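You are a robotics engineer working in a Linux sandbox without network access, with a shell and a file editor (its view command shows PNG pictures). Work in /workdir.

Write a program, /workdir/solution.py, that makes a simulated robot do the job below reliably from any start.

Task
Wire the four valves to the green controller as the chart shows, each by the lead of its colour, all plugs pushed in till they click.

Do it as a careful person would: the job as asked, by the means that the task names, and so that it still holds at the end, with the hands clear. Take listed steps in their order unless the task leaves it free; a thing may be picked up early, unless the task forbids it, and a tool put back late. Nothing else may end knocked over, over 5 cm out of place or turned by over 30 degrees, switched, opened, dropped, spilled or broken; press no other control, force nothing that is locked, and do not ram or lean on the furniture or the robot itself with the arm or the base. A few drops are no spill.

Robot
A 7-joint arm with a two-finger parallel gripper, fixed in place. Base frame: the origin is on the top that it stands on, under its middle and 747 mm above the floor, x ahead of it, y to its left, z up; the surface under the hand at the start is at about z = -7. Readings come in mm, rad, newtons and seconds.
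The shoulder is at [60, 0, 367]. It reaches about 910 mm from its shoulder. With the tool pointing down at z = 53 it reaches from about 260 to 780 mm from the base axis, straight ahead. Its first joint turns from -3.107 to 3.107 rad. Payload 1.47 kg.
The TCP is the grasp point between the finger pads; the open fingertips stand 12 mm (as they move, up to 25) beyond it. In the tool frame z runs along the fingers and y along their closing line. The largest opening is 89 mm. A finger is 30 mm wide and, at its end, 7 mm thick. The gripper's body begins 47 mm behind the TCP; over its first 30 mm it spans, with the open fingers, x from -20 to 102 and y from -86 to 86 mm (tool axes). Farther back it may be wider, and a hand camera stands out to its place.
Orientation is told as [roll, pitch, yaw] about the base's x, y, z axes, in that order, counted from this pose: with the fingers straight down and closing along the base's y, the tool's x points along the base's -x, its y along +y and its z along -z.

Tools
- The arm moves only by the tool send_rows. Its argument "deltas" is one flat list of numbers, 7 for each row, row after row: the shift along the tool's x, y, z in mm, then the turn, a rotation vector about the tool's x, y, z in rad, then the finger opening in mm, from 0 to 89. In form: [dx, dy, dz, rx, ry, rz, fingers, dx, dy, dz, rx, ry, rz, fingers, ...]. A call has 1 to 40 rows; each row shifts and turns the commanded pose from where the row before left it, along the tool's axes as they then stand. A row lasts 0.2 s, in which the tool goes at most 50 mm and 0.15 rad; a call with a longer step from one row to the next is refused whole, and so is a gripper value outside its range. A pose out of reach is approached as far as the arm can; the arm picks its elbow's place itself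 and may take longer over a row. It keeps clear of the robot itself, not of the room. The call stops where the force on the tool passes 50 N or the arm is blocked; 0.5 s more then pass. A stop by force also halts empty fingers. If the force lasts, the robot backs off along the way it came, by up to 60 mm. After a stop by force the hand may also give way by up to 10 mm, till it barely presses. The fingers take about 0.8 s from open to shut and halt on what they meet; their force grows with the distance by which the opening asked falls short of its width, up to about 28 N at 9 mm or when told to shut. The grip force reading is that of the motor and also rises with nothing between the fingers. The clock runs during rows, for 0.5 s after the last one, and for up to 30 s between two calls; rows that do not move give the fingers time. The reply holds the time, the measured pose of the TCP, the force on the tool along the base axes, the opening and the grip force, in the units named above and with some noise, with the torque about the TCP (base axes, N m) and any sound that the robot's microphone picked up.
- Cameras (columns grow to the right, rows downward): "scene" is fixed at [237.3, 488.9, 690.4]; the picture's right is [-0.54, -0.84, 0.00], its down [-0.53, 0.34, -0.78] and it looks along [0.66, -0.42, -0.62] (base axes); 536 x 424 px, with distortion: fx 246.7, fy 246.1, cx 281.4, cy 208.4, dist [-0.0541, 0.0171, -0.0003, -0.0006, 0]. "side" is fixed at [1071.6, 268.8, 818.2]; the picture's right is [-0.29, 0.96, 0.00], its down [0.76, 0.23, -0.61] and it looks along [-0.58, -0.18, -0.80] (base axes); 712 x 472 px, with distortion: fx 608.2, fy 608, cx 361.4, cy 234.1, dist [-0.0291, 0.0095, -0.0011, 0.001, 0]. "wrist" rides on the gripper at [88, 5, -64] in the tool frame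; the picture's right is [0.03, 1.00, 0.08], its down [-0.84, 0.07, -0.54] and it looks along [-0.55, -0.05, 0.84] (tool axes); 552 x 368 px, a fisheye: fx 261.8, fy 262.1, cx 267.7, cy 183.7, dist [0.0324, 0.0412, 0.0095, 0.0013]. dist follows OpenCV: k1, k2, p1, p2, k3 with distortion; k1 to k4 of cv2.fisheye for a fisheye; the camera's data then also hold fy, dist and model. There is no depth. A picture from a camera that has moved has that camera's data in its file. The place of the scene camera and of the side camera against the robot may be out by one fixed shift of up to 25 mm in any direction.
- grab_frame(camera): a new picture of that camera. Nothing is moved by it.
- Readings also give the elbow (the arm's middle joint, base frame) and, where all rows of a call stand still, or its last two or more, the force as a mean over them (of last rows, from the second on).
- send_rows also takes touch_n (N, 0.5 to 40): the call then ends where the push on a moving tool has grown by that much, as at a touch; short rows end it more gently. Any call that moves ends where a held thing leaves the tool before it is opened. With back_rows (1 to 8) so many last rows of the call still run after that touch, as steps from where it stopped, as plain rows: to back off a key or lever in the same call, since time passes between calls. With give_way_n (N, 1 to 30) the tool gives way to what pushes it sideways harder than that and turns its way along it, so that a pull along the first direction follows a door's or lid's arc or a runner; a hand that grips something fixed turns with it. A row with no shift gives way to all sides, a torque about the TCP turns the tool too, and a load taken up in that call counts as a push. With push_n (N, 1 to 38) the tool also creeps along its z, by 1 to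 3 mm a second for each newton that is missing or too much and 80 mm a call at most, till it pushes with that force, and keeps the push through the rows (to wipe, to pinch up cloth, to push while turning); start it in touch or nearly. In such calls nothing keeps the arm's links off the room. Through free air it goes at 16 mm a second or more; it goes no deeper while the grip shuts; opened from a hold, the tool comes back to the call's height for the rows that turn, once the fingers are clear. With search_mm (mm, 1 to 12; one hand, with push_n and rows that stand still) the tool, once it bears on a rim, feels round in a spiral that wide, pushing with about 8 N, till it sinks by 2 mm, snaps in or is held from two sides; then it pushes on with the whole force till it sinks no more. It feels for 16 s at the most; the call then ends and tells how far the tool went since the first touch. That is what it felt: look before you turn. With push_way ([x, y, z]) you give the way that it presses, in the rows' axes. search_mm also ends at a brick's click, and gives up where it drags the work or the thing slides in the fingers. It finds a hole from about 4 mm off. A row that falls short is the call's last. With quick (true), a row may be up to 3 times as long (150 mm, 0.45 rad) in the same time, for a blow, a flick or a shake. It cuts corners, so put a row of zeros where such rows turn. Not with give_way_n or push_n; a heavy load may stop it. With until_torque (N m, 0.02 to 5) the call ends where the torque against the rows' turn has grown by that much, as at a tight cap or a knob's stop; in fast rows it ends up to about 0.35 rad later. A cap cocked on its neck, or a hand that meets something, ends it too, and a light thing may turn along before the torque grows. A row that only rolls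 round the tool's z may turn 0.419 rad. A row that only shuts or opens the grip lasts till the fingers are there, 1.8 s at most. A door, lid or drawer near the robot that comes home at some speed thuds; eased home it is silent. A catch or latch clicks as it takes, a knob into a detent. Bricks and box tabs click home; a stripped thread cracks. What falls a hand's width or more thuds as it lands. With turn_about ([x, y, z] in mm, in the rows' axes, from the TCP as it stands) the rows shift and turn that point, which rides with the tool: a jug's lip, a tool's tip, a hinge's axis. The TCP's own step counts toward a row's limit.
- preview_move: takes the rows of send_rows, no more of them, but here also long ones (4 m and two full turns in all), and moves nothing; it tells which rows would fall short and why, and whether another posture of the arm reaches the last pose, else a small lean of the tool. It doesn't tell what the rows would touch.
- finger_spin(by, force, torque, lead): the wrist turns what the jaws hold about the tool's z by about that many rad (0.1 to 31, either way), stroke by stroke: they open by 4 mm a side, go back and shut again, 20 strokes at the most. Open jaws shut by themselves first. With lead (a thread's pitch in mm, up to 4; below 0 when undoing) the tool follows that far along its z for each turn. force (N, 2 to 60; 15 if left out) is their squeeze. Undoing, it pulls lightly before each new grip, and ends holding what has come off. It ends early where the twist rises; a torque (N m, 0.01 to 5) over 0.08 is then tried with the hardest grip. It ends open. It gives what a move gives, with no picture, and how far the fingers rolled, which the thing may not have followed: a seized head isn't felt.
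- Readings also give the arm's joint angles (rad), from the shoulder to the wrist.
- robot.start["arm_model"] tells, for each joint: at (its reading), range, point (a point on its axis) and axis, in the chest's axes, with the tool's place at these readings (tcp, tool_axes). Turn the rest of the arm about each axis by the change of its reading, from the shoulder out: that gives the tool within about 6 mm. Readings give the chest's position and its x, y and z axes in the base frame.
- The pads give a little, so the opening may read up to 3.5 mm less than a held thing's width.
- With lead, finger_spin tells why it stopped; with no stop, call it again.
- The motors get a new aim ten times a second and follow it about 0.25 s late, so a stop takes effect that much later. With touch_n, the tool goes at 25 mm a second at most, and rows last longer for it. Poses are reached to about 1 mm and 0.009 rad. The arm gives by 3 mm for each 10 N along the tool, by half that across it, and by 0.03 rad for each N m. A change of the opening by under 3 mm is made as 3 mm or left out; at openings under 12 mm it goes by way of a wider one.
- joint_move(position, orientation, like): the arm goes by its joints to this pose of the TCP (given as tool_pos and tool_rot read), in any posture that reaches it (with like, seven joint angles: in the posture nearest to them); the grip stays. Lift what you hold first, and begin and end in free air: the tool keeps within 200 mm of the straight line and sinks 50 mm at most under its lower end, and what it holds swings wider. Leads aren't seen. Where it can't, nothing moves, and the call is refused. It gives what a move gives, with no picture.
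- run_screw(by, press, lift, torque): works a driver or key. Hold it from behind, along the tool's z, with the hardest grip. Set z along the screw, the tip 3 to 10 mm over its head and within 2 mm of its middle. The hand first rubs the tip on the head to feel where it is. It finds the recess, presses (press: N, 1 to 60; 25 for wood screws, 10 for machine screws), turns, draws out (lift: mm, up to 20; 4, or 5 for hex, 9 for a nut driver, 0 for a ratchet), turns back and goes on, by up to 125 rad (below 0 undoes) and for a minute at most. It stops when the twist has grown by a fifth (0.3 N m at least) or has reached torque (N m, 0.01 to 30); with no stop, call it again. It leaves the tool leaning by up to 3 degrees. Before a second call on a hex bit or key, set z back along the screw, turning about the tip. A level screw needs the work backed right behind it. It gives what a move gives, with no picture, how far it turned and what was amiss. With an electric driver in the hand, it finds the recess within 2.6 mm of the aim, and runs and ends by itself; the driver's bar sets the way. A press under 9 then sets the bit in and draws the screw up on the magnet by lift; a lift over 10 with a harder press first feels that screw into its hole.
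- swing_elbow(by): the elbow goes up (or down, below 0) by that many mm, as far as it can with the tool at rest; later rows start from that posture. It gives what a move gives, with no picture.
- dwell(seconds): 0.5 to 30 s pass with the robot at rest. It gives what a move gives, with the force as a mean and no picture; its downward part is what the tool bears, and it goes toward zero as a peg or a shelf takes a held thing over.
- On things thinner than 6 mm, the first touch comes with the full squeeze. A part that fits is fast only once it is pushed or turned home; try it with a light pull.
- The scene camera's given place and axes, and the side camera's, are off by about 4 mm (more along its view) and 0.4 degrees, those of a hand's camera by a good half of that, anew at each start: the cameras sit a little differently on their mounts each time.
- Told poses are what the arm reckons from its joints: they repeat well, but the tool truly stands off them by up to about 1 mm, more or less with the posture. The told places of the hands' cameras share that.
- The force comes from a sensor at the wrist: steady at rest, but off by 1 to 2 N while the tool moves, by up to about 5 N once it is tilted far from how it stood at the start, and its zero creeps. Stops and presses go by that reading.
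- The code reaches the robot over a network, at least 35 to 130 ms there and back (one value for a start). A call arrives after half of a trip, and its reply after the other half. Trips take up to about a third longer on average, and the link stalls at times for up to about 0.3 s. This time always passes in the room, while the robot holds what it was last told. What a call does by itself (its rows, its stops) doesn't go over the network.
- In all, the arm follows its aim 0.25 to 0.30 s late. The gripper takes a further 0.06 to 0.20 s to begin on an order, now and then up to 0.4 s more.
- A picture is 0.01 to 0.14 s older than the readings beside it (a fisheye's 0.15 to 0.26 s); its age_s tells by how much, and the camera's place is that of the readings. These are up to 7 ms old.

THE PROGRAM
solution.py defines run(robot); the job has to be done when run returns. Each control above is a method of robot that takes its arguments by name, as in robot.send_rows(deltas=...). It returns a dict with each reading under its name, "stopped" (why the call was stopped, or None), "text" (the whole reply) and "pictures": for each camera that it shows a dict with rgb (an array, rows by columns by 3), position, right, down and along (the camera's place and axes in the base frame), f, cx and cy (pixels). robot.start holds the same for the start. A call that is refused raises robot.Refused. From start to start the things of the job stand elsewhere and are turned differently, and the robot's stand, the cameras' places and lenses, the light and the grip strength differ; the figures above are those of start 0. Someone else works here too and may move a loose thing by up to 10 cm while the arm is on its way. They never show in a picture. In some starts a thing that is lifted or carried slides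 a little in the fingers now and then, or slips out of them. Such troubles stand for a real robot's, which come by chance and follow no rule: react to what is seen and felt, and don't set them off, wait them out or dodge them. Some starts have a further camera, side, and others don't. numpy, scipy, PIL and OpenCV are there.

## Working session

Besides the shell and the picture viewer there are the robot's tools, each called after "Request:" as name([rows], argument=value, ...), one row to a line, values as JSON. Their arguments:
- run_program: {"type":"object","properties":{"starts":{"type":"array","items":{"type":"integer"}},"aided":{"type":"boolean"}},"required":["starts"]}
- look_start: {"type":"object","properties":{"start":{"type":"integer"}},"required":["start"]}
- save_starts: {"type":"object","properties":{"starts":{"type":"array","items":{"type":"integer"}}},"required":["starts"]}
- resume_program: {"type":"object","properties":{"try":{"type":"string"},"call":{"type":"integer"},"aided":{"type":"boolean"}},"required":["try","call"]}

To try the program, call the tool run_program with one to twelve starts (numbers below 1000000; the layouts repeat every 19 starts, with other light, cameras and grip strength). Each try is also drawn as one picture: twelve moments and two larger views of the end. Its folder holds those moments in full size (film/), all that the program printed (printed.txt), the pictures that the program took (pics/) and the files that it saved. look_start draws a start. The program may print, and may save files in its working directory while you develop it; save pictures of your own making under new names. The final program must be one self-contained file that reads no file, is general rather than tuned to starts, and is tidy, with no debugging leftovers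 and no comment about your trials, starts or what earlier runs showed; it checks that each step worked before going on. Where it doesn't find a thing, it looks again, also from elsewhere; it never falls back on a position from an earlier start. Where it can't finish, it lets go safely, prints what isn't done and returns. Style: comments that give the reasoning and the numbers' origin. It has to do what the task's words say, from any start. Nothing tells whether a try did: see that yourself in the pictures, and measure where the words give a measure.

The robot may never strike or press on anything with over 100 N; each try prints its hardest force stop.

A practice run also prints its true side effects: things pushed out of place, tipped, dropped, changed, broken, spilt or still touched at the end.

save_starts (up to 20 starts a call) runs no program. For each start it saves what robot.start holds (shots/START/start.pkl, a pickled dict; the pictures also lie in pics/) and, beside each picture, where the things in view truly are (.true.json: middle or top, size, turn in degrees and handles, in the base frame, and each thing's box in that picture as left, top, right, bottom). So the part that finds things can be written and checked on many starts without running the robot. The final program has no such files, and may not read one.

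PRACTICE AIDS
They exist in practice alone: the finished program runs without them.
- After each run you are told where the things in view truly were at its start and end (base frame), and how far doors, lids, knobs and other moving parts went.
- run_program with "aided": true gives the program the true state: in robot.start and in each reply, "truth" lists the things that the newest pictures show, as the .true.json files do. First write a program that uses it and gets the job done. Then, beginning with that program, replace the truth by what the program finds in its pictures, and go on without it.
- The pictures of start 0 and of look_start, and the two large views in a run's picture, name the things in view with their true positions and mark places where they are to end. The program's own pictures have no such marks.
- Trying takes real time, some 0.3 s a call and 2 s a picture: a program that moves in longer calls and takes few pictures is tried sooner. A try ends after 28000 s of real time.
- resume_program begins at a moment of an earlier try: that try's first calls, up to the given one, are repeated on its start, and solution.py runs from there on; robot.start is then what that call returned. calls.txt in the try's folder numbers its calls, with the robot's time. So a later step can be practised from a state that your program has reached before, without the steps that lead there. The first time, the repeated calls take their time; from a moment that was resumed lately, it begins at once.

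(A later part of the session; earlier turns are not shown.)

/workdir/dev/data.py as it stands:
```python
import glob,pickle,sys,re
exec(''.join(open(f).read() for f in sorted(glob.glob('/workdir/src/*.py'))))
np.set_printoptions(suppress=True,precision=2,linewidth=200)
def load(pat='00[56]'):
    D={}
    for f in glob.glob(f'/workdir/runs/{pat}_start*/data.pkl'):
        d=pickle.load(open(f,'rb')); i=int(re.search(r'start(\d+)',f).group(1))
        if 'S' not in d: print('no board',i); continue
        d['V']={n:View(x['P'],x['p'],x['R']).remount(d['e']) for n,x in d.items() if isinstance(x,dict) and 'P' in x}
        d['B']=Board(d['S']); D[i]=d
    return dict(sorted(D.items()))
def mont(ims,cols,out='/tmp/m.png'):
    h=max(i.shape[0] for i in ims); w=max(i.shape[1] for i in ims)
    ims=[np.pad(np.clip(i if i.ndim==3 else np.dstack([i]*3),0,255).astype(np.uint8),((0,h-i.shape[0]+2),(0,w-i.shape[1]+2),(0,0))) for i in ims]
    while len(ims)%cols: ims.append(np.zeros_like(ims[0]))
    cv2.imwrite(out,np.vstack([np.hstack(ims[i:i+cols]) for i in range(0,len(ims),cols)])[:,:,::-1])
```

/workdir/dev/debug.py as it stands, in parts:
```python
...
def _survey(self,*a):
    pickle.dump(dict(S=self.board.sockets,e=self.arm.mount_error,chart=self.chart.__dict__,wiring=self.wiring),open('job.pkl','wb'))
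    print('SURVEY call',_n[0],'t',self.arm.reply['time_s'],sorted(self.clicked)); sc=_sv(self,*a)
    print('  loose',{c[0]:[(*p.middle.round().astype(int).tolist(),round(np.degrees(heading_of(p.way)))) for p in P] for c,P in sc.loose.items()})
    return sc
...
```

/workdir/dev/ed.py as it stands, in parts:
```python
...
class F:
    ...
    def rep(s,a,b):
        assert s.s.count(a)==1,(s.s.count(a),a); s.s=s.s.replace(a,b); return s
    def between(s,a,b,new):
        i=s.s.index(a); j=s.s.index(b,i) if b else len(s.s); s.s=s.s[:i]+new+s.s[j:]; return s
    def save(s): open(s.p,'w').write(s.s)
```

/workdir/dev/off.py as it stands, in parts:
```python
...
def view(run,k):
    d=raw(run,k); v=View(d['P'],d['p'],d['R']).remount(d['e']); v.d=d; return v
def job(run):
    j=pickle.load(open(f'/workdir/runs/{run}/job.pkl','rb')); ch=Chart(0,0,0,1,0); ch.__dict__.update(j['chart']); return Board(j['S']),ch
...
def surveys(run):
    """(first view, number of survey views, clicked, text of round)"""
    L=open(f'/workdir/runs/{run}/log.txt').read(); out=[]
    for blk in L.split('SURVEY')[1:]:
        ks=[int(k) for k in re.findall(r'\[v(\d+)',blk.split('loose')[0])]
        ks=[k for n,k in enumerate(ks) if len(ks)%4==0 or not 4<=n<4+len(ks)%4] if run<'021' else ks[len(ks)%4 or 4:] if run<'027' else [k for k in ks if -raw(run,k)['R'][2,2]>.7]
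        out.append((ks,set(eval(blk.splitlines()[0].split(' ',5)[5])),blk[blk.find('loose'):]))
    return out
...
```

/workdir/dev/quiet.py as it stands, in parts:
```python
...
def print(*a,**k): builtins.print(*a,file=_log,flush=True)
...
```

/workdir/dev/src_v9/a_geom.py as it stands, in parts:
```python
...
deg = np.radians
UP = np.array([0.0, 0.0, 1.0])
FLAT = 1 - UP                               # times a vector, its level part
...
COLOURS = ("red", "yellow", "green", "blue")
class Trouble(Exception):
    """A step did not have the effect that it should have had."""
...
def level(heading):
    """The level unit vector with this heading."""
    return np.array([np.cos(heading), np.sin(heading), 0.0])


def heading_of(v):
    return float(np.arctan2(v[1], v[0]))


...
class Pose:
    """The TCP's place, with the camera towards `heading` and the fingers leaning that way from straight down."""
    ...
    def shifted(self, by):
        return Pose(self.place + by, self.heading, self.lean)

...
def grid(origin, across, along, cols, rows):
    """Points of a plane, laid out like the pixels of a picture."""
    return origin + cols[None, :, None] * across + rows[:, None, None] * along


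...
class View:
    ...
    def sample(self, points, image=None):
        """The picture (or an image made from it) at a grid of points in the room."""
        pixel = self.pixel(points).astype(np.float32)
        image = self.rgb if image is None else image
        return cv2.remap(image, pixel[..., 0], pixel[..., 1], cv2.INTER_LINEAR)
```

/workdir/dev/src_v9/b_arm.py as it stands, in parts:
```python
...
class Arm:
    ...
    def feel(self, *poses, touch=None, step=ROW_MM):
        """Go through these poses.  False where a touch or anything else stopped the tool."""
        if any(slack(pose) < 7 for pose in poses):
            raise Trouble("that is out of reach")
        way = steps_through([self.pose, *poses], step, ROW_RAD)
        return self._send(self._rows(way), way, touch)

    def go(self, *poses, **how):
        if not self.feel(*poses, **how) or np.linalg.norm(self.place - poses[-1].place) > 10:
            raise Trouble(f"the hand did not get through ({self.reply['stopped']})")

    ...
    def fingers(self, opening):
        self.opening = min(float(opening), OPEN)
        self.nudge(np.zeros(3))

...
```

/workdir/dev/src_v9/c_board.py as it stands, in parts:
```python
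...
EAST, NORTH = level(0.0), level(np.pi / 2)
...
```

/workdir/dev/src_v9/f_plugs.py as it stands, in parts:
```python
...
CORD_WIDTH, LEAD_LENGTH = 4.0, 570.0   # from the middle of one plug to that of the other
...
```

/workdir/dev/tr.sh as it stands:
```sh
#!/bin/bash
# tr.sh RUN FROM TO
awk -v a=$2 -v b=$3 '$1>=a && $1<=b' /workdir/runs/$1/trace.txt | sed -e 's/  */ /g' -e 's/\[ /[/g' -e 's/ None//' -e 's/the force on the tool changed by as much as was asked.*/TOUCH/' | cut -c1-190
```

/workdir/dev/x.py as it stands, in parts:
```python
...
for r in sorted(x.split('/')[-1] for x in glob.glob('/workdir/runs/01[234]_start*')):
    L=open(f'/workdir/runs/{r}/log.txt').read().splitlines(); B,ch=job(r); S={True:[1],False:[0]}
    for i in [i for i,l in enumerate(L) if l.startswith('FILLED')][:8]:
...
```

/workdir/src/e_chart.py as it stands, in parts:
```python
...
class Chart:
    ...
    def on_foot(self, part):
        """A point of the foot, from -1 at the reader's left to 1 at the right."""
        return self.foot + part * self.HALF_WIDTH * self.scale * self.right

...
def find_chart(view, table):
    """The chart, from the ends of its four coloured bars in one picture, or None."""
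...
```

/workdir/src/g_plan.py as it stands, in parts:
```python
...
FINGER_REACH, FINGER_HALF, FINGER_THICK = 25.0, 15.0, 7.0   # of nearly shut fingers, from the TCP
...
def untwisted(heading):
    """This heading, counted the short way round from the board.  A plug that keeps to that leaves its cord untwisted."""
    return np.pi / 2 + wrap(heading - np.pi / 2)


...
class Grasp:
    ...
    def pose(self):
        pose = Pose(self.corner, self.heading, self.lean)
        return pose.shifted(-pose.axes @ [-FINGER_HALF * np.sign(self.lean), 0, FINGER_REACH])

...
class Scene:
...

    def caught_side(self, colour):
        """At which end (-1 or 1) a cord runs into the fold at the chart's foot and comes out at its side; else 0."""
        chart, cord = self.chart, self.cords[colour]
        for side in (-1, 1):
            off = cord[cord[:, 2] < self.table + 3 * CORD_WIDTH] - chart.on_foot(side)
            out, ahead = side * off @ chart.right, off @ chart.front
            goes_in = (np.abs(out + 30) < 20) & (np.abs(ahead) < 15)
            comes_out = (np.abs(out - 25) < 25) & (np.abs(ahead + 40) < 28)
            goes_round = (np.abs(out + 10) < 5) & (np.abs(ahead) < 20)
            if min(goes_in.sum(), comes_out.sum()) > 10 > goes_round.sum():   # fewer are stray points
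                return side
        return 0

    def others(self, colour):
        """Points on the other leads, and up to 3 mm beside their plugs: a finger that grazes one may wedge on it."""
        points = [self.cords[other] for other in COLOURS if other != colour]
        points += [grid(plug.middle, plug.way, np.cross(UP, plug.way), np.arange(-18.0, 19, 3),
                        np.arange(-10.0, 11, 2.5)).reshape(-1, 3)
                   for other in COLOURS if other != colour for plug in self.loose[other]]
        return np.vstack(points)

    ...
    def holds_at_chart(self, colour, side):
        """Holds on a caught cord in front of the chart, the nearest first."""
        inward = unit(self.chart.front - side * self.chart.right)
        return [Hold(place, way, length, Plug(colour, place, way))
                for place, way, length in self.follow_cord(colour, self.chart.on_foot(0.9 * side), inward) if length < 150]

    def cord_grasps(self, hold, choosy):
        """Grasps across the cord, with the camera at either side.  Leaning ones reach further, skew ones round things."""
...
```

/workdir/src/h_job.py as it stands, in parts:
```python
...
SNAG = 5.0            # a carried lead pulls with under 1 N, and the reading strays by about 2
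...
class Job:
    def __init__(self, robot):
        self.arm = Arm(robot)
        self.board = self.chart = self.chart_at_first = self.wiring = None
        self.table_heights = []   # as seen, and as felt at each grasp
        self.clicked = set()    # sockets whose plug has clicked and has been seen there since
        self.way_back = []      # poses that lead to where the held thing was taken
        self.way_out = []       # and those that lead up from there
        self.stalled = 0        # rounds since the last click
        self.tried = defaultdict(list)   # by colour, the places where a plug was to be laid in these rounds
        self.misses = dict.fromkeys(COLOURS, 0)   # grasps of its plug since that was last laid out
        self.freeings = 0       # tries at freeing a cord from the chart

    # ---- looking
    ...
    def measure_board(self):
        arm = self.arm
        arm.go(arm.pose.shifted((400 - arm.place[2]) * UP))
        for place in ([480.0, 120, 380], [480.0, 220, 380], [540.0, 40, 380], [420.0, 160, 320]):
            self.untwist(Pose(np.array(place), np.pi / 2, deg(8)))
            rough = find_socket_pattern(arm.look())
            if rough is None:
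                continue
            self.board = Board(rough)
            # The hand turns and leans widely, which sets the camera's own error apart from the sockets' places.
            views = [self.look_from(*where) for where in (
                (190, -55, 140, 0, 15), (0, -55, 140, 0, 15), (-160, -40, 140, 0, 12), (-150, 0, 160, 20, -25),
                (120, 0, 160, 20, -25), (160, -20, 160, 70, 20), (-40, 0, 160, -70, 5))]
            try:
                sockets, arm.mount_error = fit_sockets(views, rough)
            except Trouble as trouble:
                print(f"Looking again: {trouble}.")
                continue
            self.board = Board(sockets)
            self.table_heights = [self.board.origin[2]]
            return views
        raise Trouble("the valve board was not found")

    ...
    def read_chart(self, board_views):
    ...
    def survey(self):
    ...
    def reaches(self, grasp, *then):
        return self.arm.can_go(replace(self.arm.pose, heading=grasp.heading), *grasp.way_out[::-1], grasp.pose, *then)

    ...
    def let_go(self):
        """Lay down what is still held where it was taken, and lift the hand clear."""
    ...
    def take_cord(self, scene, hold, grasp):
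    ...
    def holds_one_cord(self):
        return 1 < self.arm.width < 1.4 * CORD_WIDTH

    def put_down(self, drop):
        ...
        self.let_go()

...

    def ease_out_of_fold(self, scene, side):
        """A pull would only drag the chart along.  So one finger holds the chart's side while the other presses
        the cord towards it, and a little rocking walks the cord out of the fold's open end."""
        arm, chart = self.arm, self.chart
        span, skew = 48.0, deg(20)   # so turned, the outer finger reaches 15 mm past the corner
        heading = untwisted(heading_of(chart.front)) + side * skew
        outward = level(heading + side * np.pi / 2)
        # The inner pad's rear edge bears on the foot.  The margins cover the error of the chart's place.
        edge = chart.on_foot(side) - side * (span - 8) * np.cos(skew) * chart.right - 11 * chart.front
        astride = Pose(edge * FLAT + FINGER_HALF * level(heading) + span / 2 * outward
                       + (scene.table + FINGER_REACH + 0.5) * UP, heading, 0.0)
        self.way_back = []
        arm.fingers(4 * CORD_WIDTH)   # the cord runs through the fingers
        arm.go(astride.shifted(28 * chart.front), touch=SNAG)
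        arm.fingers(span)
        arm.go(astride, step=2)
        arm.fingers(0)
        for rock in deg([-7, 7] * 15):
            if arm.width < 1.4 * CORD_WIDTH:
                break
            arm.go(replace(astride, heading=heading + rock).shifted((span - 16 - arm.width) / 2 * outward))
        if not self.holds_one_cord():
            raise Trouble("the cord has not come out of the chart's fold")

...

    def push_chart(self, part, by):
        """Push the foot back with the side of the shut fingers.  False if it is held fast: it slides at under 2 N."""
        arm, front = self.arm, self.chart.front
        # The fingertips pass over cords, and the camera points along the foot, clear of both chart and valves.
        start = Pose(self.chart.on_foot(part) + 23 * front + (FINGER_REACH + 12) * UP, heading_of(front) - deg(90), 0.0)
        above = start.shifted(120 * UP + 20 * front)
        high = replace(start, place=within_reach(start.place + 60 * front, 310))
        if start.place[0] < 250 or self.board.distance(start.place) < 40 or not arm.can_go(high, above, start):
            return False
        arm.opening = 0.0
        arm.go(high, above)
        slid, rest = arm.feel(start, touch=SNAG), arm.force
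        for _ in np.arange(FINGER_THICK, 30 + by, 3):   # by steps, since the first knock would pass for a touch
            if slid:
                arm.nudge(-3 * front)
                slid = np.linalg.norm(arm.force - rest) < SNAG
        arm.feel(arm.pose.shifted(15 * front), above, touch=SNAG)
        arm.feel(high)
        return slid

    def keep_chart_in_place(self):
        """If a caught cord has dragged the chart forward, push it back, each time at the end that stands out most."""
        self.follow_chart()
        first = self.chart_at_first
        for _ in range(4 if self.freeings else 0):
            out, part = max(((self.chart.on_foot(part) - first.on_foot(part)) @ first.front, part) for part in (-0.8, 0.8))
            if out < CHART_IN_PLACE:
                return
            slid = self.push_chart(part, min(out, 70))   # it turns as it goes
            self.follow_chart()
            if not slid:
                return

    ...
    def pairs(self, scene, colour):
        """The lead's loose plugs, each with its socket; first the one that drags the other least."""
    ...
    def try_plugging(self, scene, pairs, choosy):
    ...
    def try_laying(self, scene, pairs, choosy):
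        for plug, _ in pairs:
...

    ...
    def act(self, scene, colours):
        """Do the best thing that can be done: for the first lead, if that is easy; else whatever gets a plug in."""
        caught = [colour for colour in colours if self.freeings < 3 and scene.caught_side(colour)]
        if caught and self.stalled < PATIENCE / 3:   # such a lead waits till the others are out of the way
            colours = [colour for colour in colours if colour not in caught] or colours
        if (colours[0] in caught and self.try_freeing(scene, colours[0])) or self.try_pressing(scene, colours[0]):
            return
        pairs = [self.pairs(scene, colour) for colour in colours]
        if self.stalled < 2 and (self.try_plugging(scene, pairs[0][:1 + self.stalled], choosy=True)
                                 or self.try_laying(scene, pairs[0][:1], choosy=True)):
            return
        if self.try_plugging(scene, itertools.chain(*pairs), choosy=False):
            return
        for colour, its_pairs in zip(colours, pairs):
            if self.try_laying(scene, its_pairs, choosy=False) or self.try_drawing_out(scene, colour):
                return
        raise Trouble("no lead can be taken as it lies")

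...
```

Request:
run_program(starts=[4,23,42,61], aided=true)

```text
start 4: the program ran to its end; ended at 2167 s after 1219 calls; force stops 0; side effects: none; picture: runs/036_start4/film.png
truly, at the start (base frame, mm): red lead middle [577.0, -72.0, -5.0]; red plug middle [852.0, -107.0, 0.0], turned -93.0 degrees; red plug middle [302.0, -46.0, 0.0], turned 14.0 degrees; blue lead middle [601.0, -129.0, -3.0]; blue plug middle [872.0, -146.0, 0.0], turned -83.0 degrees; blue plug middle [330.0, -87.0, 0.0], turned 98.0 degrees; yellow lead middle [482.0, -28.0, -5.0]; yellow plug middle [754.0, -32.0, 0.0], turned -75.0 degrees; yellow plug middle [215.0, 38.0, 0.0], turned -110.0 degrees; green lead middle [400.0, -16.0, -3.0]; green plug middle [624.0, -115.0, 0.0], turned 131.0 degrees; green plug middle [173.0, 23.0, 1.0], turned 133.0 degrees; wiring chart middle [461.0, -275.0, 126.0], turned -171.0 degrees
truly, at the end (base frame, mm): red lead middle [425.0, 57.0, 73.0]; red plug middle [556.0, 124.0, 63.0], turned -94.0 degrees; red plug middle [343.0, 129.0, 89.0], turned -51.0 degrees; blue lead middle [648.0, 69.0, 72.0]; blue plug middle [751.0, 109.0, 89.0], turned -64.0 degrees; blue plug middle [520.0, 125.0, 64.0], turned 83.0 degrees; yellow lead middle [387.0, 54.0, 80.0]; yellow plug middle [485.0, 127.0, 63.0], turned -93.0 degrees; yellow plug middle [254.0, 134.0, 89.0], turned 156.0 degrees; green lead middle [545.0, 66.0, 88.0]; green plug middle [661.0, 113.0, 89.0], turned -34.0 degrees; green plug middle [449.0, 129.0, 63.0], turned 68.0 degrees; wiring chart middle [607.0, -111.0, 153.0], turned -154.0 degrees

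start 23: the program ran to its end; ended at 4291 s after 2378 calls; force stops 0; side effects: none; picture: runs/036_start23/film.png
truly, at the start (base frame, mm): red lead middle [577.0, -72.0, -5.0]; red plug middle [852.0, -107.0, 0.0], turned -93.0 degrees; red plug middle [302.0, -46.0, 0.0], turned 14.0 degrees; blue lead middle [601.0, -129.0, -3.0]; blue plug middle [872.0, -146.0, 0.0], turned -83.0 degrees; blue plug middle [330.0, -87.0, 0.0], turned 98.0 degrees; yellow lead middle [482.0, -28.0, -5.0]; yellow plug middle [754.0, -32.0, 0.0], turned -75.0 degrees; yellow plug middle [215.0, 38.0, 0.0], turned -110.0 degrees; green lead middle [400.0, -16.0, -3.0]; green plug middle [624.0, -115.0, 0.0], turned 131.0 degrees; green plug middle [173.0, 23.0, 1.0], turned 133.0 degrees; wiring chart middle [461.0, -275.0, 126.0], turned -171.0 degrees
truly, at the end (base frame, mm): red lead middle [453.0, 55.0, 62.0]; red plug middle [556.0, 123.0, 63.0], turned -90.0 degrees; red plug middle [343.0, 129.0, 89.0], turned 2.0 degrees; blue lead middle [664.0, 93.0, 71.0]; blue plug middle [751.0, 109.0, 89.0], turned -62.0 degrees; blue plug middle [520.0, 125.0, 63.0], turned 72.0 degrees; yellow lead middle [389.0, 58.0, 64.0]; yellow plug middle [484.0, 127.0, 63.0], turned -93.0 degrees; yellow plug middle [254.0, 134.0, 89.0], turned 158.0 degrees; green lead middle [526.0, 68.0, 69.0]; green plug middle [661.0, 113.0, 89.0], turned 75.0 degrees; green plug middle [449.0, 129.0, 63.0], turned -109.0 degrees; wiring chart middle [416.0, -317.0, 126.0], turned -159.0 degrees

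start 42: the program ran to its end; ended at 5545 s after 3039 calls; force stops 0; side effects: none; picture: runs/036_start42/film.png
truly, at the start (base frame, mm): red lead middle [577.0, -72.0, -5.0]; red plug middle [852.0, -107.0, 0.0], turned -93.0 degrees; red plug middle [302.0, -46.0, 0.0], turned 14.0 degrees; blue lead middle [601.0, -129.0, -3.0]; blue plug middle [872.0, -146.0, 0.0], turned -83.0 degrees; blue plug middle [330.0, -87.0, 0.0], turned 98.0 degrees; yellow lead middle [482.0, -28.0, -5.0]; yellow plug middle [754.0, -32.0, 0.0], turned -75.0 degrees; yellow plug middle [215.0, 38.0, 0.0], turned -110.0 degrees; green lead middle [400.0, -16.0, -3.0]; green plug middle [624.0, -115.0, 0.0], turned 131.0 degrees; green plug middle [173.0, 23.0, 1.0], turned 133.0 degrees; wiring chart middle [461.0, -275.0, 126.0], turned -171.0 degrees
truly, at the end (base frame, mm): red lead middle [445.0, 57.0, 70.0]; red plug middle [556.0, 124.0, 63.0], turned -93.0 degrees; red plug middle [343.0, 129.0, 89.0], turned -26.0 degrees; blue lead middle [400.0, -32.0, 36.0]; blue plug middle [363.0, -223.0, 9.0], turned -112.0 degrees; blue plug middle [520.0, 125.0, 63.0], turned 77.0 degrees; yellow lead middle [381.0, 55.0, 71.0]; yellow plug middle [484.0, 127.0, 63.0], turned -93.0 degrees; yellow plug middle [254.0, 134.0, 89.0], turned 162.0 degrees; green lead middle [498.0, 66.0, 84.0]; green plug middle [661.0, 113.0, 89.0], turned -140.0 degrees; green plug middle [448.0, 129.0, 63.0], turned 73.0 degrees; wiring chart middle [230.0, -309.0, 126.0], turned -173.0 degrees

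start 61: the program ran to its end; ended at 2978 s after 1768 calls; force stops 0; side effects: none; picture: runs/036_start61/film.png
truly, at the start (base frame, mm): red lead middle [577.0, -72.0, -5.0]; red plug middle [852.0, -107.0, 0.0], turned -93.0 degrees; red plug middle [302.0, -46.0, 0.0], turned 14.0 degrees; blue lead middle [601.0, -129.0, -3.0]; blue plug middle [872.0, -146.0, 0.0], turned -83.0 degrees; blue plug middle [330.0, -87.0, 0.0], turned 98.0 degrees; yellow lead middle [482.0, -28.0, -5.0]; yellow plug middle [754.0, -32.0, 0.0], turned -75.0 degrees; yellow plug middle [215.0, 38.0, 0.0], turned -110.0 degrees; green lead middle [400.0, -16.0, -3.0]; green plug middle [624.0, -115.0, 0.0], turned 131.0 degrees; green plug middle [173.0, 23.0, 1.0], turned 133.0 degrees
truly, at the end (base frame, mm): red lead middle [429.0, 52.0, 108.0]; red plug middle [556.0, 123.0, 63.0], turned -93.0 degrees; red plug middle [343.0, 129.0, 89.0], turned 61.0 degrees; blue lead middle [551.0, -5.0, 58.0]; blue plug middle [591.0, -97.0, 1.0], turned 59.0 degrees; blue plug middle [520.0, 125.0, 63.0], turned 82.0 degrees; yellow lead middle [380.0, 49.0, 83.0]; yellow plug middle [485.0, 127.0, 63.0], turned -92.0 degrees; yellow plug middle [254.0, 134.0, 89.0], turned 160.0 degrees; green lead middle [538.0, 57.0, 81.0]; green plug middle [661.0, 113.0, 89.0], turned -70.0 degrees; green plug middle [449.0, 129.0, 63.0], turned -146.0 degrees; wiring chart middle [385.0, -184.0, 126.0], turned -151.0 degrees
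```

```bash
cd /workdir && for s in 4 23 42 61; do echo == $s; grep -E 'SURVEY|free:|plug in|laid|Looking|Not done|All eight|Traceback|Error' runs/036_start$s/log.txt | sed 's/: the force on the tool.*//; s/SURVEY call/S/; s/ t [0-9.]* .*//; s/\(plug in [a-z]* .\).*/\1/; s/Looking again: //' | cut -c1-60 | tr '\n' ';' | sed 's/  */ /g' | cut -c1-1000; echo; done
```

```text
== 4
S 28;plug in yellow 3;S 88;laid out [262. -82. 0.];S 124;plug in yellow 0;S 180;plug in red 5;S 237;laid out [599. -56. 0.];S 272;laid out [263. -62. 0.];S 307;plug in red 1;S 365;plug in green 6;S 424;no lead can be taken as it lies.;S 443;laid out [482. -2. 0.];S 478;laid out [344. -46. 0.];S 513;plug in green 2;S 570;free: try blue call 588;free: ease call 598;the hand did not get through (stopped in row 4;S 602;free: try blue call 620;free: ease call 630;the hand did not get through (stopped in row 4;S 634;free: try blue call 652;free: ease call 662;free: eased call 671 5.2;the hand did not get through (stopped in row 3;S 674;free: chart [ 7. -10. 0.] 98;plug in blue 4;S 738;free: chart [-78. 54. 0.] 118;free: push -0.8 70 True;free: chart [ 34. -36. 0.] 107;free: push -0.8 39 True;free: chart [ 15. -25. 0.] 102;laid out [ 497. -105. 1.];S 845;free: chart [-124. 44. 0.] 105;free: push -0.8 66 True;free: chart [ 24. -41. 0.] 95;laid out [662. -82. 1.];S 920;free: chart [25. 32. 0.] 

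== 23
S 28;plug in yellow 3;S 87;laid out [261. -82. 0.];S 122;plug in yellow 0;S 179;plug in red 5;S 239;plug in red 1;S 296;laid out [663. -63. 0.];S 331;plug in green 6;S 388;the hand did not get through (stopped in row 3;S 422;laid out [263. -42. 0.];S 458;plug in green 2;S 516;free: try blue call 534;free: ease call 544;free: eased call 554 3.6;the hand did not get through (stopped in row 3;S 557;free: chart [ 8. -9. 0.] 97;plug in blue 4;S 633;free: chart [-86. 58. 0.] 118;free: push -0.8 70 True;free: chart [ 34. -38. 0.] 108;free: push -0.8 45 True;free: chart [ 18. -29. 0.] 101;laid out [ 485. -119. 0.];S 742;free: chart [-113. -7. 0.] 118;free: push -0.8 53 True;free: chart [ 30. -26. 0.] 109;free: try blue call 796;free: ease call 806;the hand did not get through (stopped in row 4;S 810;laid out [ 647. -197. 0.];S 845;free: chart [ 49. 116. 0.] 109;free: push -0.8 70 True;free: chart [ 42. -35. 0.] 98;free: push 0.8 36 True;free: chart [ -1. -27. 0.] 103;laid out [498. -82. 0.];S 

== 42
S 28;plug in yellow 3;S 86;laid out [262. -81. 1.];S 121;plug in yellow 0;S 178;plug in red 5;S 239;laid out [464. -33. 1.];S 274;plug in red 1;S 331;laid out [264. -41. 1.];S 366;plug in green 2;S 424;laid out [663. -61. 1.];S 459;plug in green 6;S 520;free: try blue call 538;free: ease call 548;the hand did not get through (stopped in row 3: the held thi;S 556;free: chart [ -0. -10. 0.] 97;plug in blue 4;S 614;free: chart [-86. 61. 0.] 119;free: push -0.8 70 True;free: chart [ 35. -36. 0.] 108;free: push -0.8 52 True;free: chart [ 18. -30. 0.] 102;laid out [ 738. -176. 1.];S 725;free: chart [10. 75. 0.] 112;free: push -0.8 70 True;free: chart [ 32. -39. 0.] 102;free: push -0.8 29 True;free: chart [ 12. -22. 0.] 96;laid out [ 501. -104. 1.];S 829;free: chart [-124. 16. 0.] 108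;free: push -0.8 59 True;free: chart [ 24. -37. 0.] 99;free: try blue call 885;free: ease call 895;the hand did not get through (stopped in row 8;S 899;free: try blue call 917;free: ease call 927;the hand did not

== 61
S 28;plug in yellow 3;S 87;laid out [261. -82. 1.];S 122;plug in yellow 0;S 180;plug in red 5;S 238;laid out [376. -54. 0.];S 273;laid out [545. -42. 1.];S 308;laid out [703. -64. 1.];S 343;laid out [703. -64. 0.];S 378;laid out [624. -40. 0.];S 414;plug in green 6;S 473;laid out [504. -29. 0.];S 511;laid out [537. -46. 0.];S 546;plug in red 1;free: caught True call 606;S 626;laid out [663. -62. 0.];S 661;plug in green 2;S 717;free: try blue call 735;free: ease call 745;free: eased call 751 3.6;free: tried True;S 756;free: chart [49. 48. 0.] 102;free: push -0.8 50 True;free: chart [ 16. -33. 0.] 95;plug in blue 4;S 864;free: chart [-81. 52. 0.] 114;free: push -0.8 70 True;free: chart [ 31. -38. 0.] 104;free: push -0.8 42 True;free: chart [ 15. -28. 0.] 98;laid out [489. -99. 0.];S 986;free: chart [-155. -17. 0.] 118;free: push -0.8 60 True;free: chart [ 29. -33. 0.] 109;free: try blue call 1042;free: ease call 1052;the hand did not get through (stopped in row 4;S 1056;free: try blue ca
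```

```bash
cd /workdir && f(){ dev/tr.sh $1 $2 $3 | sed 's/ q \[[^]]*\]//' | cut -c1-130; echo; }; f 036_start4 598 601; f 036_start4 662 673; f 036_start23 545 556; f 036_start42 549 555; f 036_start61 746 753; grep -A1 -E 'SURVEY call (674|557|556|756) ' runs/036_start*/log.txt | grep '\[v'; grep -B3 -m1 'free: ease' runs/036_start4/log.txt
```

```text
598 1112.1 [550.9 -119.6 19.2] [153. 0.] F [0.51 -0.98 -1.72] w 3.5 
599 1113.5 [550.9 -119.7 19.2] [153. 0.] F [0.54 -1.06 -1.71] w 15.7 
600 1115.6 [578.8 -119. 18.4] [130. 0.] F [0.5 -1. -1. ] w 15.7 stopped in row 4: TOUCH
601 1117.1 [578.8 -118.9 18.4] [130. 0.] F [0.73 -1.12 -1.5 ] w 21.5 

662 1222.3 [565.6 -121.5 19.4] [161. 0.] F [0.96 -1.01 -1.34] w 3.5 
663 1223.7 [565.6 -121.5 19.3] [161. 0.] F [0.99 -1.01 -1.38] w 15.7 
664 1227.7 [642. -119.5 19. ] [78. 0.] F [0.42 -0.99 -1.4 ] w 15.7 
665 1229.4 [642. -119.5 19. ] [78. 0.] F [0.71 -0.94 -1.47] w 47.6 
666 1233.2 [646.2 -147.7 18.7] [78. 0.] F [0.68 -0.33 -1.35] w 47.6 
667 1235.0 [646.9 -147.3 19.8] [78. 0.] F [1.84 -0.04 -0.03] w 18.8 
668 1236.2 [651.4 -148.8 19.7] [71. -0.] F [-0.6 0.43 4.09] w 14.8 
669 1237.6 [654. -150.2 19.4] [85. -0.] F [-2.53 0.18 6.18] w 12.8 
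670 1239.0 [657.3 -149.2 19.3] [72. 0.] F [2.62 -1.27 3.36] w 6.4 
671 1240.4 [656.4 -149. 19.3] [85. 0.] F [-2.72 -0.22 7.74] w 5.2 
672 1241.7 [658.5 -142.7 18.9] [93. -0.] F [1. 0.6 0.4] w 3.5 stopped in row 3: TOUCH
673 1243.3 [658.9 -143.4 19.1] [93. -0.] F [0.86 -0.65 -1.14] w 15.9 

545 1020.5 [551.2 -123.8 18.8] [154. -0.] F [-0.53 -0.95 0.42] w 15.5 
546 1025.1 [641.4 -122.7 18.8] [79. 0.] F [-1.22 -1.23 0.44] w 15.5 
547 1026.7 [641.3 -122.7 18.8] [79. 0.] F [-0.59 -1.1 0.08] w 47.7 
548 1030.5 [645.8 -149.1 18.8] [79. 0.] F [-0.44 -0.54 0.02] w 47.7 
549 1032.2 [645.8 -149. 19.8] [79. -0.] F [0.15 -0.03 1.41] w 19.1 
550 1033.4 [651.5 -151.4 19.8] [71. -0.] F [-2.25 -0.1 4.85] w 14.7 
551 1034.8 [653.7 -152.7 19.6] [85. 0.] F [-3. -0.41 6.22] w 12.8 
552 1036.2 [658.1 -152.2 19.3] [72. 0.] F [1.58 -2.04 6.78] w 6.7 
553 1037.7 [655.3 -151.2 19.2] [85. -0.] F [-2.88 1. 8.93] w 6.1 
554 1039.1 [659.8 -151.4 19.1] [72. 0.] F [-1.91 1.91 9.82] w 3.6 
555 1040.6 [660.7 -143.3 18.4] [85. -0.] F [-0.8 0.1 1.2] w 3.1 stopped in row 3: TOUCH
556 1042.2 [660.7 -143.4 18.5] [85. -1.] F [-0.56 -0.83 0.44] w 16.4 

549 1040.4 [556.5 -124.4 19.5] [156. 0.] F [-1.13 -1.14 -0.19] w 15.5 
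550 1045.0 [644.4 -120.2 19.2] [79. -0.] F [-1.86 -1.52 -0.52] w 15.5 
551 1046.8 [644.4 -120.2 19.3] [78. 0.] F [-1.38 -1.02 -0.48] w 47.7 
552 1050.9 [647.9 -148.7 19.3] [78. -0.] F [-1.22 -0.53 -0.17] w 47.7 
553 1052.6 [647.8 -148.3 20.3] [78. -0.] F [-0.31 -0.41 1.03] w 21.7 
554 1054.0 [652.9 -148.8 20.6] [71. -0.] F [-2.35 -0.27 5.44] w 15.2 stopped in row 3: the held thing left the tool; the commanded
555 1055.5 [652.7 -148.8 20.6] [71. 0.] F [-1.56 -0.93 -0.17] w 20.8 

746 1362.3 [551.5 -124.7 18.8] [156. 0.] F [0.65 0.33 0.44] w 15.6 
747 1366.9 [641.6 -120.5 18.5] [79. 0.] F [0.04 -0.23 0.2 ] w 15.6 
748 1368.4 [641.5 -120.5 18.4] [79. 0.] F [0.56 0.25 0.23] w 47.6 
749 1372.2 [645.5 -148.8 18.3] [78. -0.] F [0.82 0.63 0.65] w 47.6 
750 1374.0 [646.1 -148.2 20.1] [78. -0.] F [1.8 1.19 2.26] w 19.2 
751 1375.1 [651.5 -149.1 19.8] [72. 0.] F [0.45 1.71 5.73] w 3.6 
752 1379.5 [675.7 -67.5 20.8] [156. -0.] F [0.29 -0.21 0.55] w 3.2 
753 1380.6 [675.6 -67.5 19.7] [156. -0.] F [-0.24 0.35 2.76] w 3.2 

runs/036_start23/log.txt-    [v88 call 562]
runs/036_start4/log.txt-    [v111 call 679]
runs/036_start42/log.txt-    [v88 call 561]
runs/036_start61/log.txt-    [v118 call 761]
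  approach [ 550. -120.   -7.] [153.   0.] 16 -1
    [v98 call 593]
  closed [ 550. -120.   -7.] [153.   0.] 16 -1 0.3 3.5
free: ease call 598
```

```bash
cd /workdir/dev && cat > corner.py <<'E'
from off import *
ims=[]
for a in sys.argv[1:]:
    r,call=a.split(':'); L=open(f'/workdir/runs/{r}/log.txt').read()
    n=[int(x) for x in re.findall(r'SURVEY call (\d+)',L)].index(int(call)) if int(call)>20 else int(call)
    ks=surveys(r)[n][0][-4:]; B,ch=job(r); k0=int(re.findall(r'\[v(\d+)',L.split('SURVEY')[1:][n])[0]); ch=find_chart(view(r,ks[0]-1),B.origin[2]) or ch
    P=ch.on_foot(-1); v=min((view(r,k) for k in ks),key=lambda v:np.linalg.norm(v.origin-P))
    im=v.sample(grid(P,EAST,-NORTH,np.arange(-70,70,.5),np.arange(-50,60,.5))).astype(np.uint8); cv2.putText(im,a[9:],(3,12),0,.4,(255,255,0)); ims.append(im)
mont(ims,5)
E
python3 corner.py 036_start4:570 036_start4:674 036_start23:557 036_start42:556 036_start61:756
```

```text
(no output)
```

View /tmp/m.png

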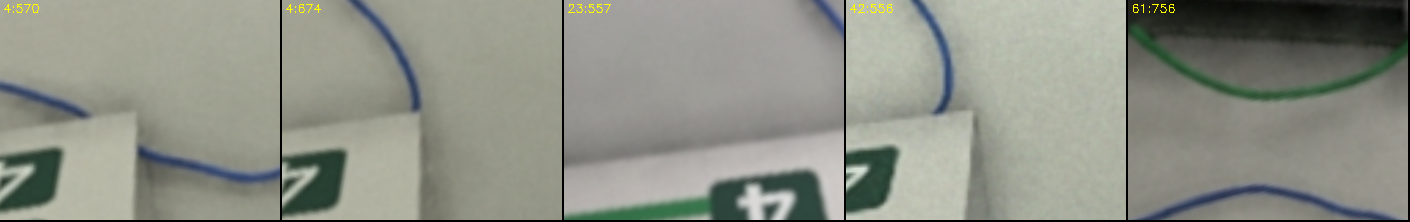

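```bash
cd /workdir/dev && cat > e1.py <<'E'
from ed import F
F('src/g_plan.py').between('    def caught_side(self, colour):','    def others(',
'''    def caught_side(self, colour, before):
        """At which end (-1 or 1) a cord runs into the fold at the chart's foot and comes out at its side; else 0.
        One that was caught there before counts as caught for as long as it touches the foot."""
        chart, cord = self.chart, self.cords[colour]
        for side in (-1, 1):
            off = cord[cord[:, 2] < self.table + 5 * CORD_WIDTH] - chart.on_foot(side)
            out, ahead = side * off @ chart.right, off @ chart.front
            goes_in, comes_out, goes_round = (points.sum() > 10 for points in (   # fewer are stray ones
                (np.abs(out + 22) < 28) & (np.abs(ahead) < 15),
                (np.abs(out - 25) < 25) & (np.abs(ahead + 40) < 28),
                (np.abs(out + 10) < 5) & (np.abs(ahead) < 20)))
            if goes_in and (side == before or comes_out and not goes_round):
                return side
        return 0

''').save()
f=F('src/h_job.py')
f.rep('''        self.freeings = 0       # tries at freeing a cord from the chart
''','''        self.caught = dict.fromkeys(COLOURS, 0)   # the end of the chart in which its cord has caught, if any
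        self.freeings = 0       # tries at freeing one
''')
f.between('''    def ease_out_of_fold(self, scene, side):''','''    def push_chart(''','''    def ease_out_of_fold(self, side):
        """A pull would only drag the chart along.  So one finger holds the chart's side while the other presses
        the cord towards it, and a little rocking walks the cord to the fold's open end."""
        arm, chart = self.arm, self.chart
        span, skew = 48.0, deg(25)   # so turned, the outer finger reaches past the corner
        heading = untwisted(heading_of(chart.front)) + side * skew
        outward = level(heading + side * np.pi / 2)
        # The inner pad's rear edge bears on the foot.  The margins cover the error of the chart's place.
        edge = chart.on_foot(side) - side * (span - 8) * np.cos(skew) * chart.right - 11 * chart.front
        astride = Pose(edge * FLAT + FINGER_HALF * level(heading) + span / 2 * outward + (arm.place[2] + 0.4) * UP,
                       heading, 0.0)
        self.way_back = []
        arm.fingers(4 * CORD_WIDTH)   # the cord runs through the fingers
        arm.go(astride.shifted(28 * chart.front), touch=2 * SNAG)
        arm.fingers(span)
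        arm.go(astride, step=2)
        arm.fingers(0)
        for rock in deg([-6, 6] * 15):
            if arm.width > CORD_WIDTH:
                arm.feel(replace(arm.pose, heading=heading + rock))
        if not self.holds_one_cord():
            raise Trouble("the cord has not come out of the chart's fold")
        # Turned the other way, the inner finger eases the very corner off the cord.
        root = arm.place - FINGER_HALF * level(arm.pose.heading)
        arm.feel(*(Pose(root + FINGER_HALF * level(turned), turned, 0.0) for turned in heading - side * deg(range(10, 100, 5))))

    def try_freeing(self, scene, colour):
        side = self.caught[colour]
        for hold in scene.holds_at_chart(colour, side):
            for grasp in scene.cord_grasps(hold, choosy=False):
                if grasp.lean == 0 and level(grasp.heading) @ hold.way > 0 and self.reaches(grasp):
                    self.freeings += 1
                    self.take_cord(scene, hold, grasp)
                    self.ease_out_of_fold(side)
                    place = self.arm.place + 45 * self.chart.front + 25 * side * self.chart.right
                    drop = Grasp(place * FLAT + scene.table * UP, self.arm.pose.heading, 0.0, 4 * CORD_WIDTH)
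                    self.arm.go(drop.pose.shifted(5 * UP), step=5)
                    self.put_down(drop)
                    return True
        return False

''')
f.rep("for _ in range(4 if self.freeings else 0):","for _ in range(4 if any(self.caught.values()) else 0):")
f.rep('''        caught = [colour for colour in colours if self.freeings < 3 and scene.caught_side(colour)]
''','''        self.caught.update({colour: scene.caught_side(colour, self.caught[colour]) for colour in colours})
        caught = [colour for colour in colours if self.caught[colour] and self.freeings < 6]
''')
f.save()
E
python3 e1.py; cd ..; cat > dev/t_free.py <<'E'

def _do(self):
    self.wiring=self.read_chart(self.measure_board()); self.chart_at_first=self.chart
    scene=self.survey(); p=[p for p in self.pairs(scene,'green') if p[1]==6]
    self.try_plugging(scene,p,False) or self.try_laying(scene,p,False)
    for k in range(4):
        scene=self.survey()
        self.caught['blue']=scene.caught_side('blue',self.caught['blue']); print('free: caught side',self.caught['blue'])
        if not self.caught['blue']: break
        try: self.try_freeing(scene,'blue')
        except Trouble as t: print('Looking again',t); self.let_go()
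Job.do=_do
E
./build.sh dev/quiet.py dev/debug.py dev/t_free.py; cat > dev/brief.sh <<'E'
#!/bin/bash
# brief.sh RUN [chars]
for d in /workdir/runs/$1*; do echo == $(basename $d); grep -E 'SURVEY|free:|plug in|laid|Looking|Not done|All eight|Traceback|Error|Stopping|HEARD' $d/log.txt | sed 's/: the force on the tool.*//; s/SURVEY call/S/; s/ t [0-9.]* .*//; s/plug in \([a-z]* .\).*/\1/; s/Looking again: //; s/laid out.*/lay/; s/free: //; s/the hand did not get through/STOP/' | cut -c1-60 | tr '\n' ';' | sed 's/  */ /g' | cut -c1-${2:-1200}; echo; done
E
chmod +x dev/brief.sh
```

```text
(no output)
```

Request:
run_program(starts=[4,42,61], aided=true)

```text
start 4: the program ran to its end; ended at 429 s after 256 calls; force stops 0; side effects: none; picture: runs/037_start4/film.png
truly, at the start (base frame, mm): red lead middle [577.0, -72.0, -5.0]; red plug middle [852.0, -107.0, 0.0], turned -93.0 degrees; red plug middle [302.0, -46.0, 0.0], turned 14.0 degrees; blue lead middle [601.0, -129.0, -3.0]; blue plug middle [872.0, -146.0, 0.0], turned -83.0 degrees; blue plug middle [330.0, -87.0, 0.0], turned 98.0 degrees; yellow lead middle [482.0, -28.0, -5.0]; yellow plug middle [754.0, -32.0, 0.0], turned -75.0 degrees; yellow plug middle [215.0, 38.0, 0.0], turned -110.0 degrees; green lead middle [400.0, -16.0, -3.0]; green plug middle [624.0, -115.0, 0.0], turned 131.0 degrees; green plug middle [173.0, 23.0, 1.0], turned 133.0 degrees; wiring chart middle [461.0, -275.0, 126.0], turned -171.0 degrees
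truly, at the end (base frame, mm): red lead middle [576.0, -50.0, -5.0]; red plug middle [844.0, -106.0, 0.0], turned 75.0 degrees; red plug middle [302.0, -46.0, 0.0], turned 91.0 degrees; blue lead middle [626.0, -134.0, -2.0]; blue plug middle [806.0, -286.0, 0.0], turned -111.0 degrees; blue plug middle [406.0, -66.0, 0.0], turned -76.0 degrees; yellow lead middle [483.0, -16.0, -5.0]; yellow plug middle [758.0, -32.0, 0.0], turned -87.0 degrees; yellow plug middle [214.0, 39.0, 0.0], turned 71.0 degrees; green lead middle [503.0, 15.0, 40.0]; green plug middle [661.0, 114.0, 89.0], turned -73.0 degrees; green plug middle [284.0, -16.0, 1.0], turned 171.0 degrees; wiring chart middle [516.0, -275.0, 126.0], turned -173.0 degrees

start 42: the program ran to its end; ended at 532 s after 287 calls; force stops 0; side effects: none; picture: runs/037_start42/film.png
truly, at the start (base frame, mm): red lead middle [577.0, -72.0, -5.0]; red plug middle [852.0, -107.0, 0.0], turned -93.0 degrees; red plug middle [302.0, -46.0, 0.0], turned 14.0 degrees; blue lead middle [601.0, -129.0, -3.0]; blue plug middle [872.0, -146.0, 0.0], turned -83.0 degrees; blue plug middle [330.0, -87.0, 0.0], turned 98.0 degrees; yellow lead middle [482.0, -28.0, -5.0]; yellow plug middle [754.0, -32.0, 0.0], turned -75.0 degrees; yellow plug middle [215.0, 38.0, 0.0], turned -110.0 degrees; green lead middle [400.0, -16.0, -3.0]; green plug middle [624.0, -115.0, 0.0], turned 131.0 degrees; green plug middle [173.0, 23.0, 1.0], turned 133.0 degrees; wiring chart middle [461.0, -275.0, 126.0], turned -171.0 degrees
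truly, at the end (base frame, mm): red lead middle [586.0, -59.0, -5.0]; red plug middle [856.0, -108.0, 0.0], turned -107.0 degrees; red plug middle [310.0, -45.0, 0.0], turned 91.0 degrees; blue lead middle [644.0, -117.0, -1.0]; blue plug middle [861.0, -230.0, 0.0], turned 120.0 degrees; blue plug middle [375.0, -84.0, 0.0], turned -104.0 degrees; yellow lead middle [483.0, -23.0, -5.0]; yellow plug middle [756.0, -32.0, 0.0], turned 102.0 degrees; yellow plug middle [214.0, 38.0, 0.0], turned 70.0 degrees; green lead middle [504.0, 15.0, 39.0]; green plug middle [661.0, 113.0, 89.0], turned -73.0 degrees; green plug middle [284.0, -16.0, 1.0], turned 178.0 degrees; wiring chart middle [638.0, -276.0, 126.0], turned -151.0 degrees

start 61: the program ran to its end; ended at 382 s after 233 calls; force stops 0; side effects: none; picture: runs/037_start61/film.png
truly, at the start (base frame, mm): red lead middle [577.0, -72.0, -5.0]; red plug middle [852.0, -107.0, 0.0], turned -93.0 degrees; red plug middle [302.0, -46.0, 0.0], turned 14.0 degrees; blue lead middle [601.0, -129.0, -3.0]; blue plug middle [872.0, -146.0, 0.0], turned -83.0 degrees; blue plug middle [330.0, -87.0, 0.0], turned 98.0 degrees; yellow lead middle [482.0, -28.0, -5.0]; yellow plug middle [754.0, -32.0, 0.0], turned -75.0 degrees; yellow plug middle [215.0, 38.0, 0.0], turned -110.0 degrees; green lead middle [400.0, -16.0, -3.0]; green plug middle [624.0, -115.0, 0.0], turned 131.0 degrees; green plug middle [173.0, 23.0, 1.0], turned 133.0 degrees
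truly, at the end (base frame, mm): red lead middle [576.0, -54.0, -5.0]; red plug middle [845.0, -106.0, 0.0], turned 77.0 degrees; red plug middle [302.0, -46.0, 0.0], turned 90.0 degrees; blue lead middle [620.0, -135.0, -3.0]; blue plug middle [803.0, -285.0, 0.0], turned -115.0 degrees; blue plug middle [391.0, -72.0, 0.0], turned -77.0 degrees; yellow lead middle [483.0, -18.0, -5.0]; yellow plug middle [758.0, -32.0, 0.0], turned -85.0 degrees; yellow plug middle [214.0, 39.0, 0.0], turned 70.0 degrees; green lead middle [502.0, 16.0, 40.0]; green plug middle [661.0, 114.0, 89.0], turned -72.0 degrees; green plug middle [284.0, -16.0, 1.0], turned 171.0 degrees; wiring chart middle [506.0, -262.0, 126.0], turned -175.0 degrees
```

```bash
cd /workdir && dev/brief.sh 037; cd dev; python3 plot.py 3 037_start4:-1 037_start42:-1 037_start61:-1
```

```text
== 037_start4
S 28;green 6;S 87;caught side -1;try blue call 105;ease call 115;eased call 122 3.2;tried True;S 127;chart [27. 7. 0.] 95;caught side -1;try blue call 145;ease call 155;eased call 161 3.2;tried True;S 166;chart [31. 10. 0.] 93;push 0.8 25 True;chart [ -1. -16. 0.] 97;caught side -1;try blue call 224;tried False;S 224;caught side -1;try blue call 256;tried False;Not done: these leads are not plugged in at both ends: red, ;Not done: the chart stands 58 mm from its place.;

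== 037_start42
S 28;green 6;S 93;caught side -1;try blue call 111;ease call 121;eased call 134 3.1;tried True;S 139;chart [ 33. -20. 0.] 109;caught side -1;try blue call 157;ease call 167;eased call 174 3.1;tried True;S 179;chart [28. 3. 0.] 115;push -0.8 23 True;chart [ 14. -17. 0.] 110;caught side -1;try blue call 223;ease call 233;eased call 240 3.1;tried True;S 245;chart [27. 10. 0.] 113;caught side -1;try blue call 263;ease call 273;eased call 282 3.1;tried True;Not done: these leads are not plugged in at both ends: red, ;Not done: the chart stands 104 mm from its place.;

== 037_start61
S 28;green 6;S 88;caught side -1;try blue call 106;ease call 116;eased call 125 3.2;tried True;S 130;chart [35. 9. 0.] 96;caught side -1;try blue call 148;ease call 158;eased call 164 2.3;tried True;S 169;caught side -1;try blue call 201;tried False;S 201;caught side -1;try blue call 233;tried False;Not done: these leads are not plugged in at both ends: red, ;
```

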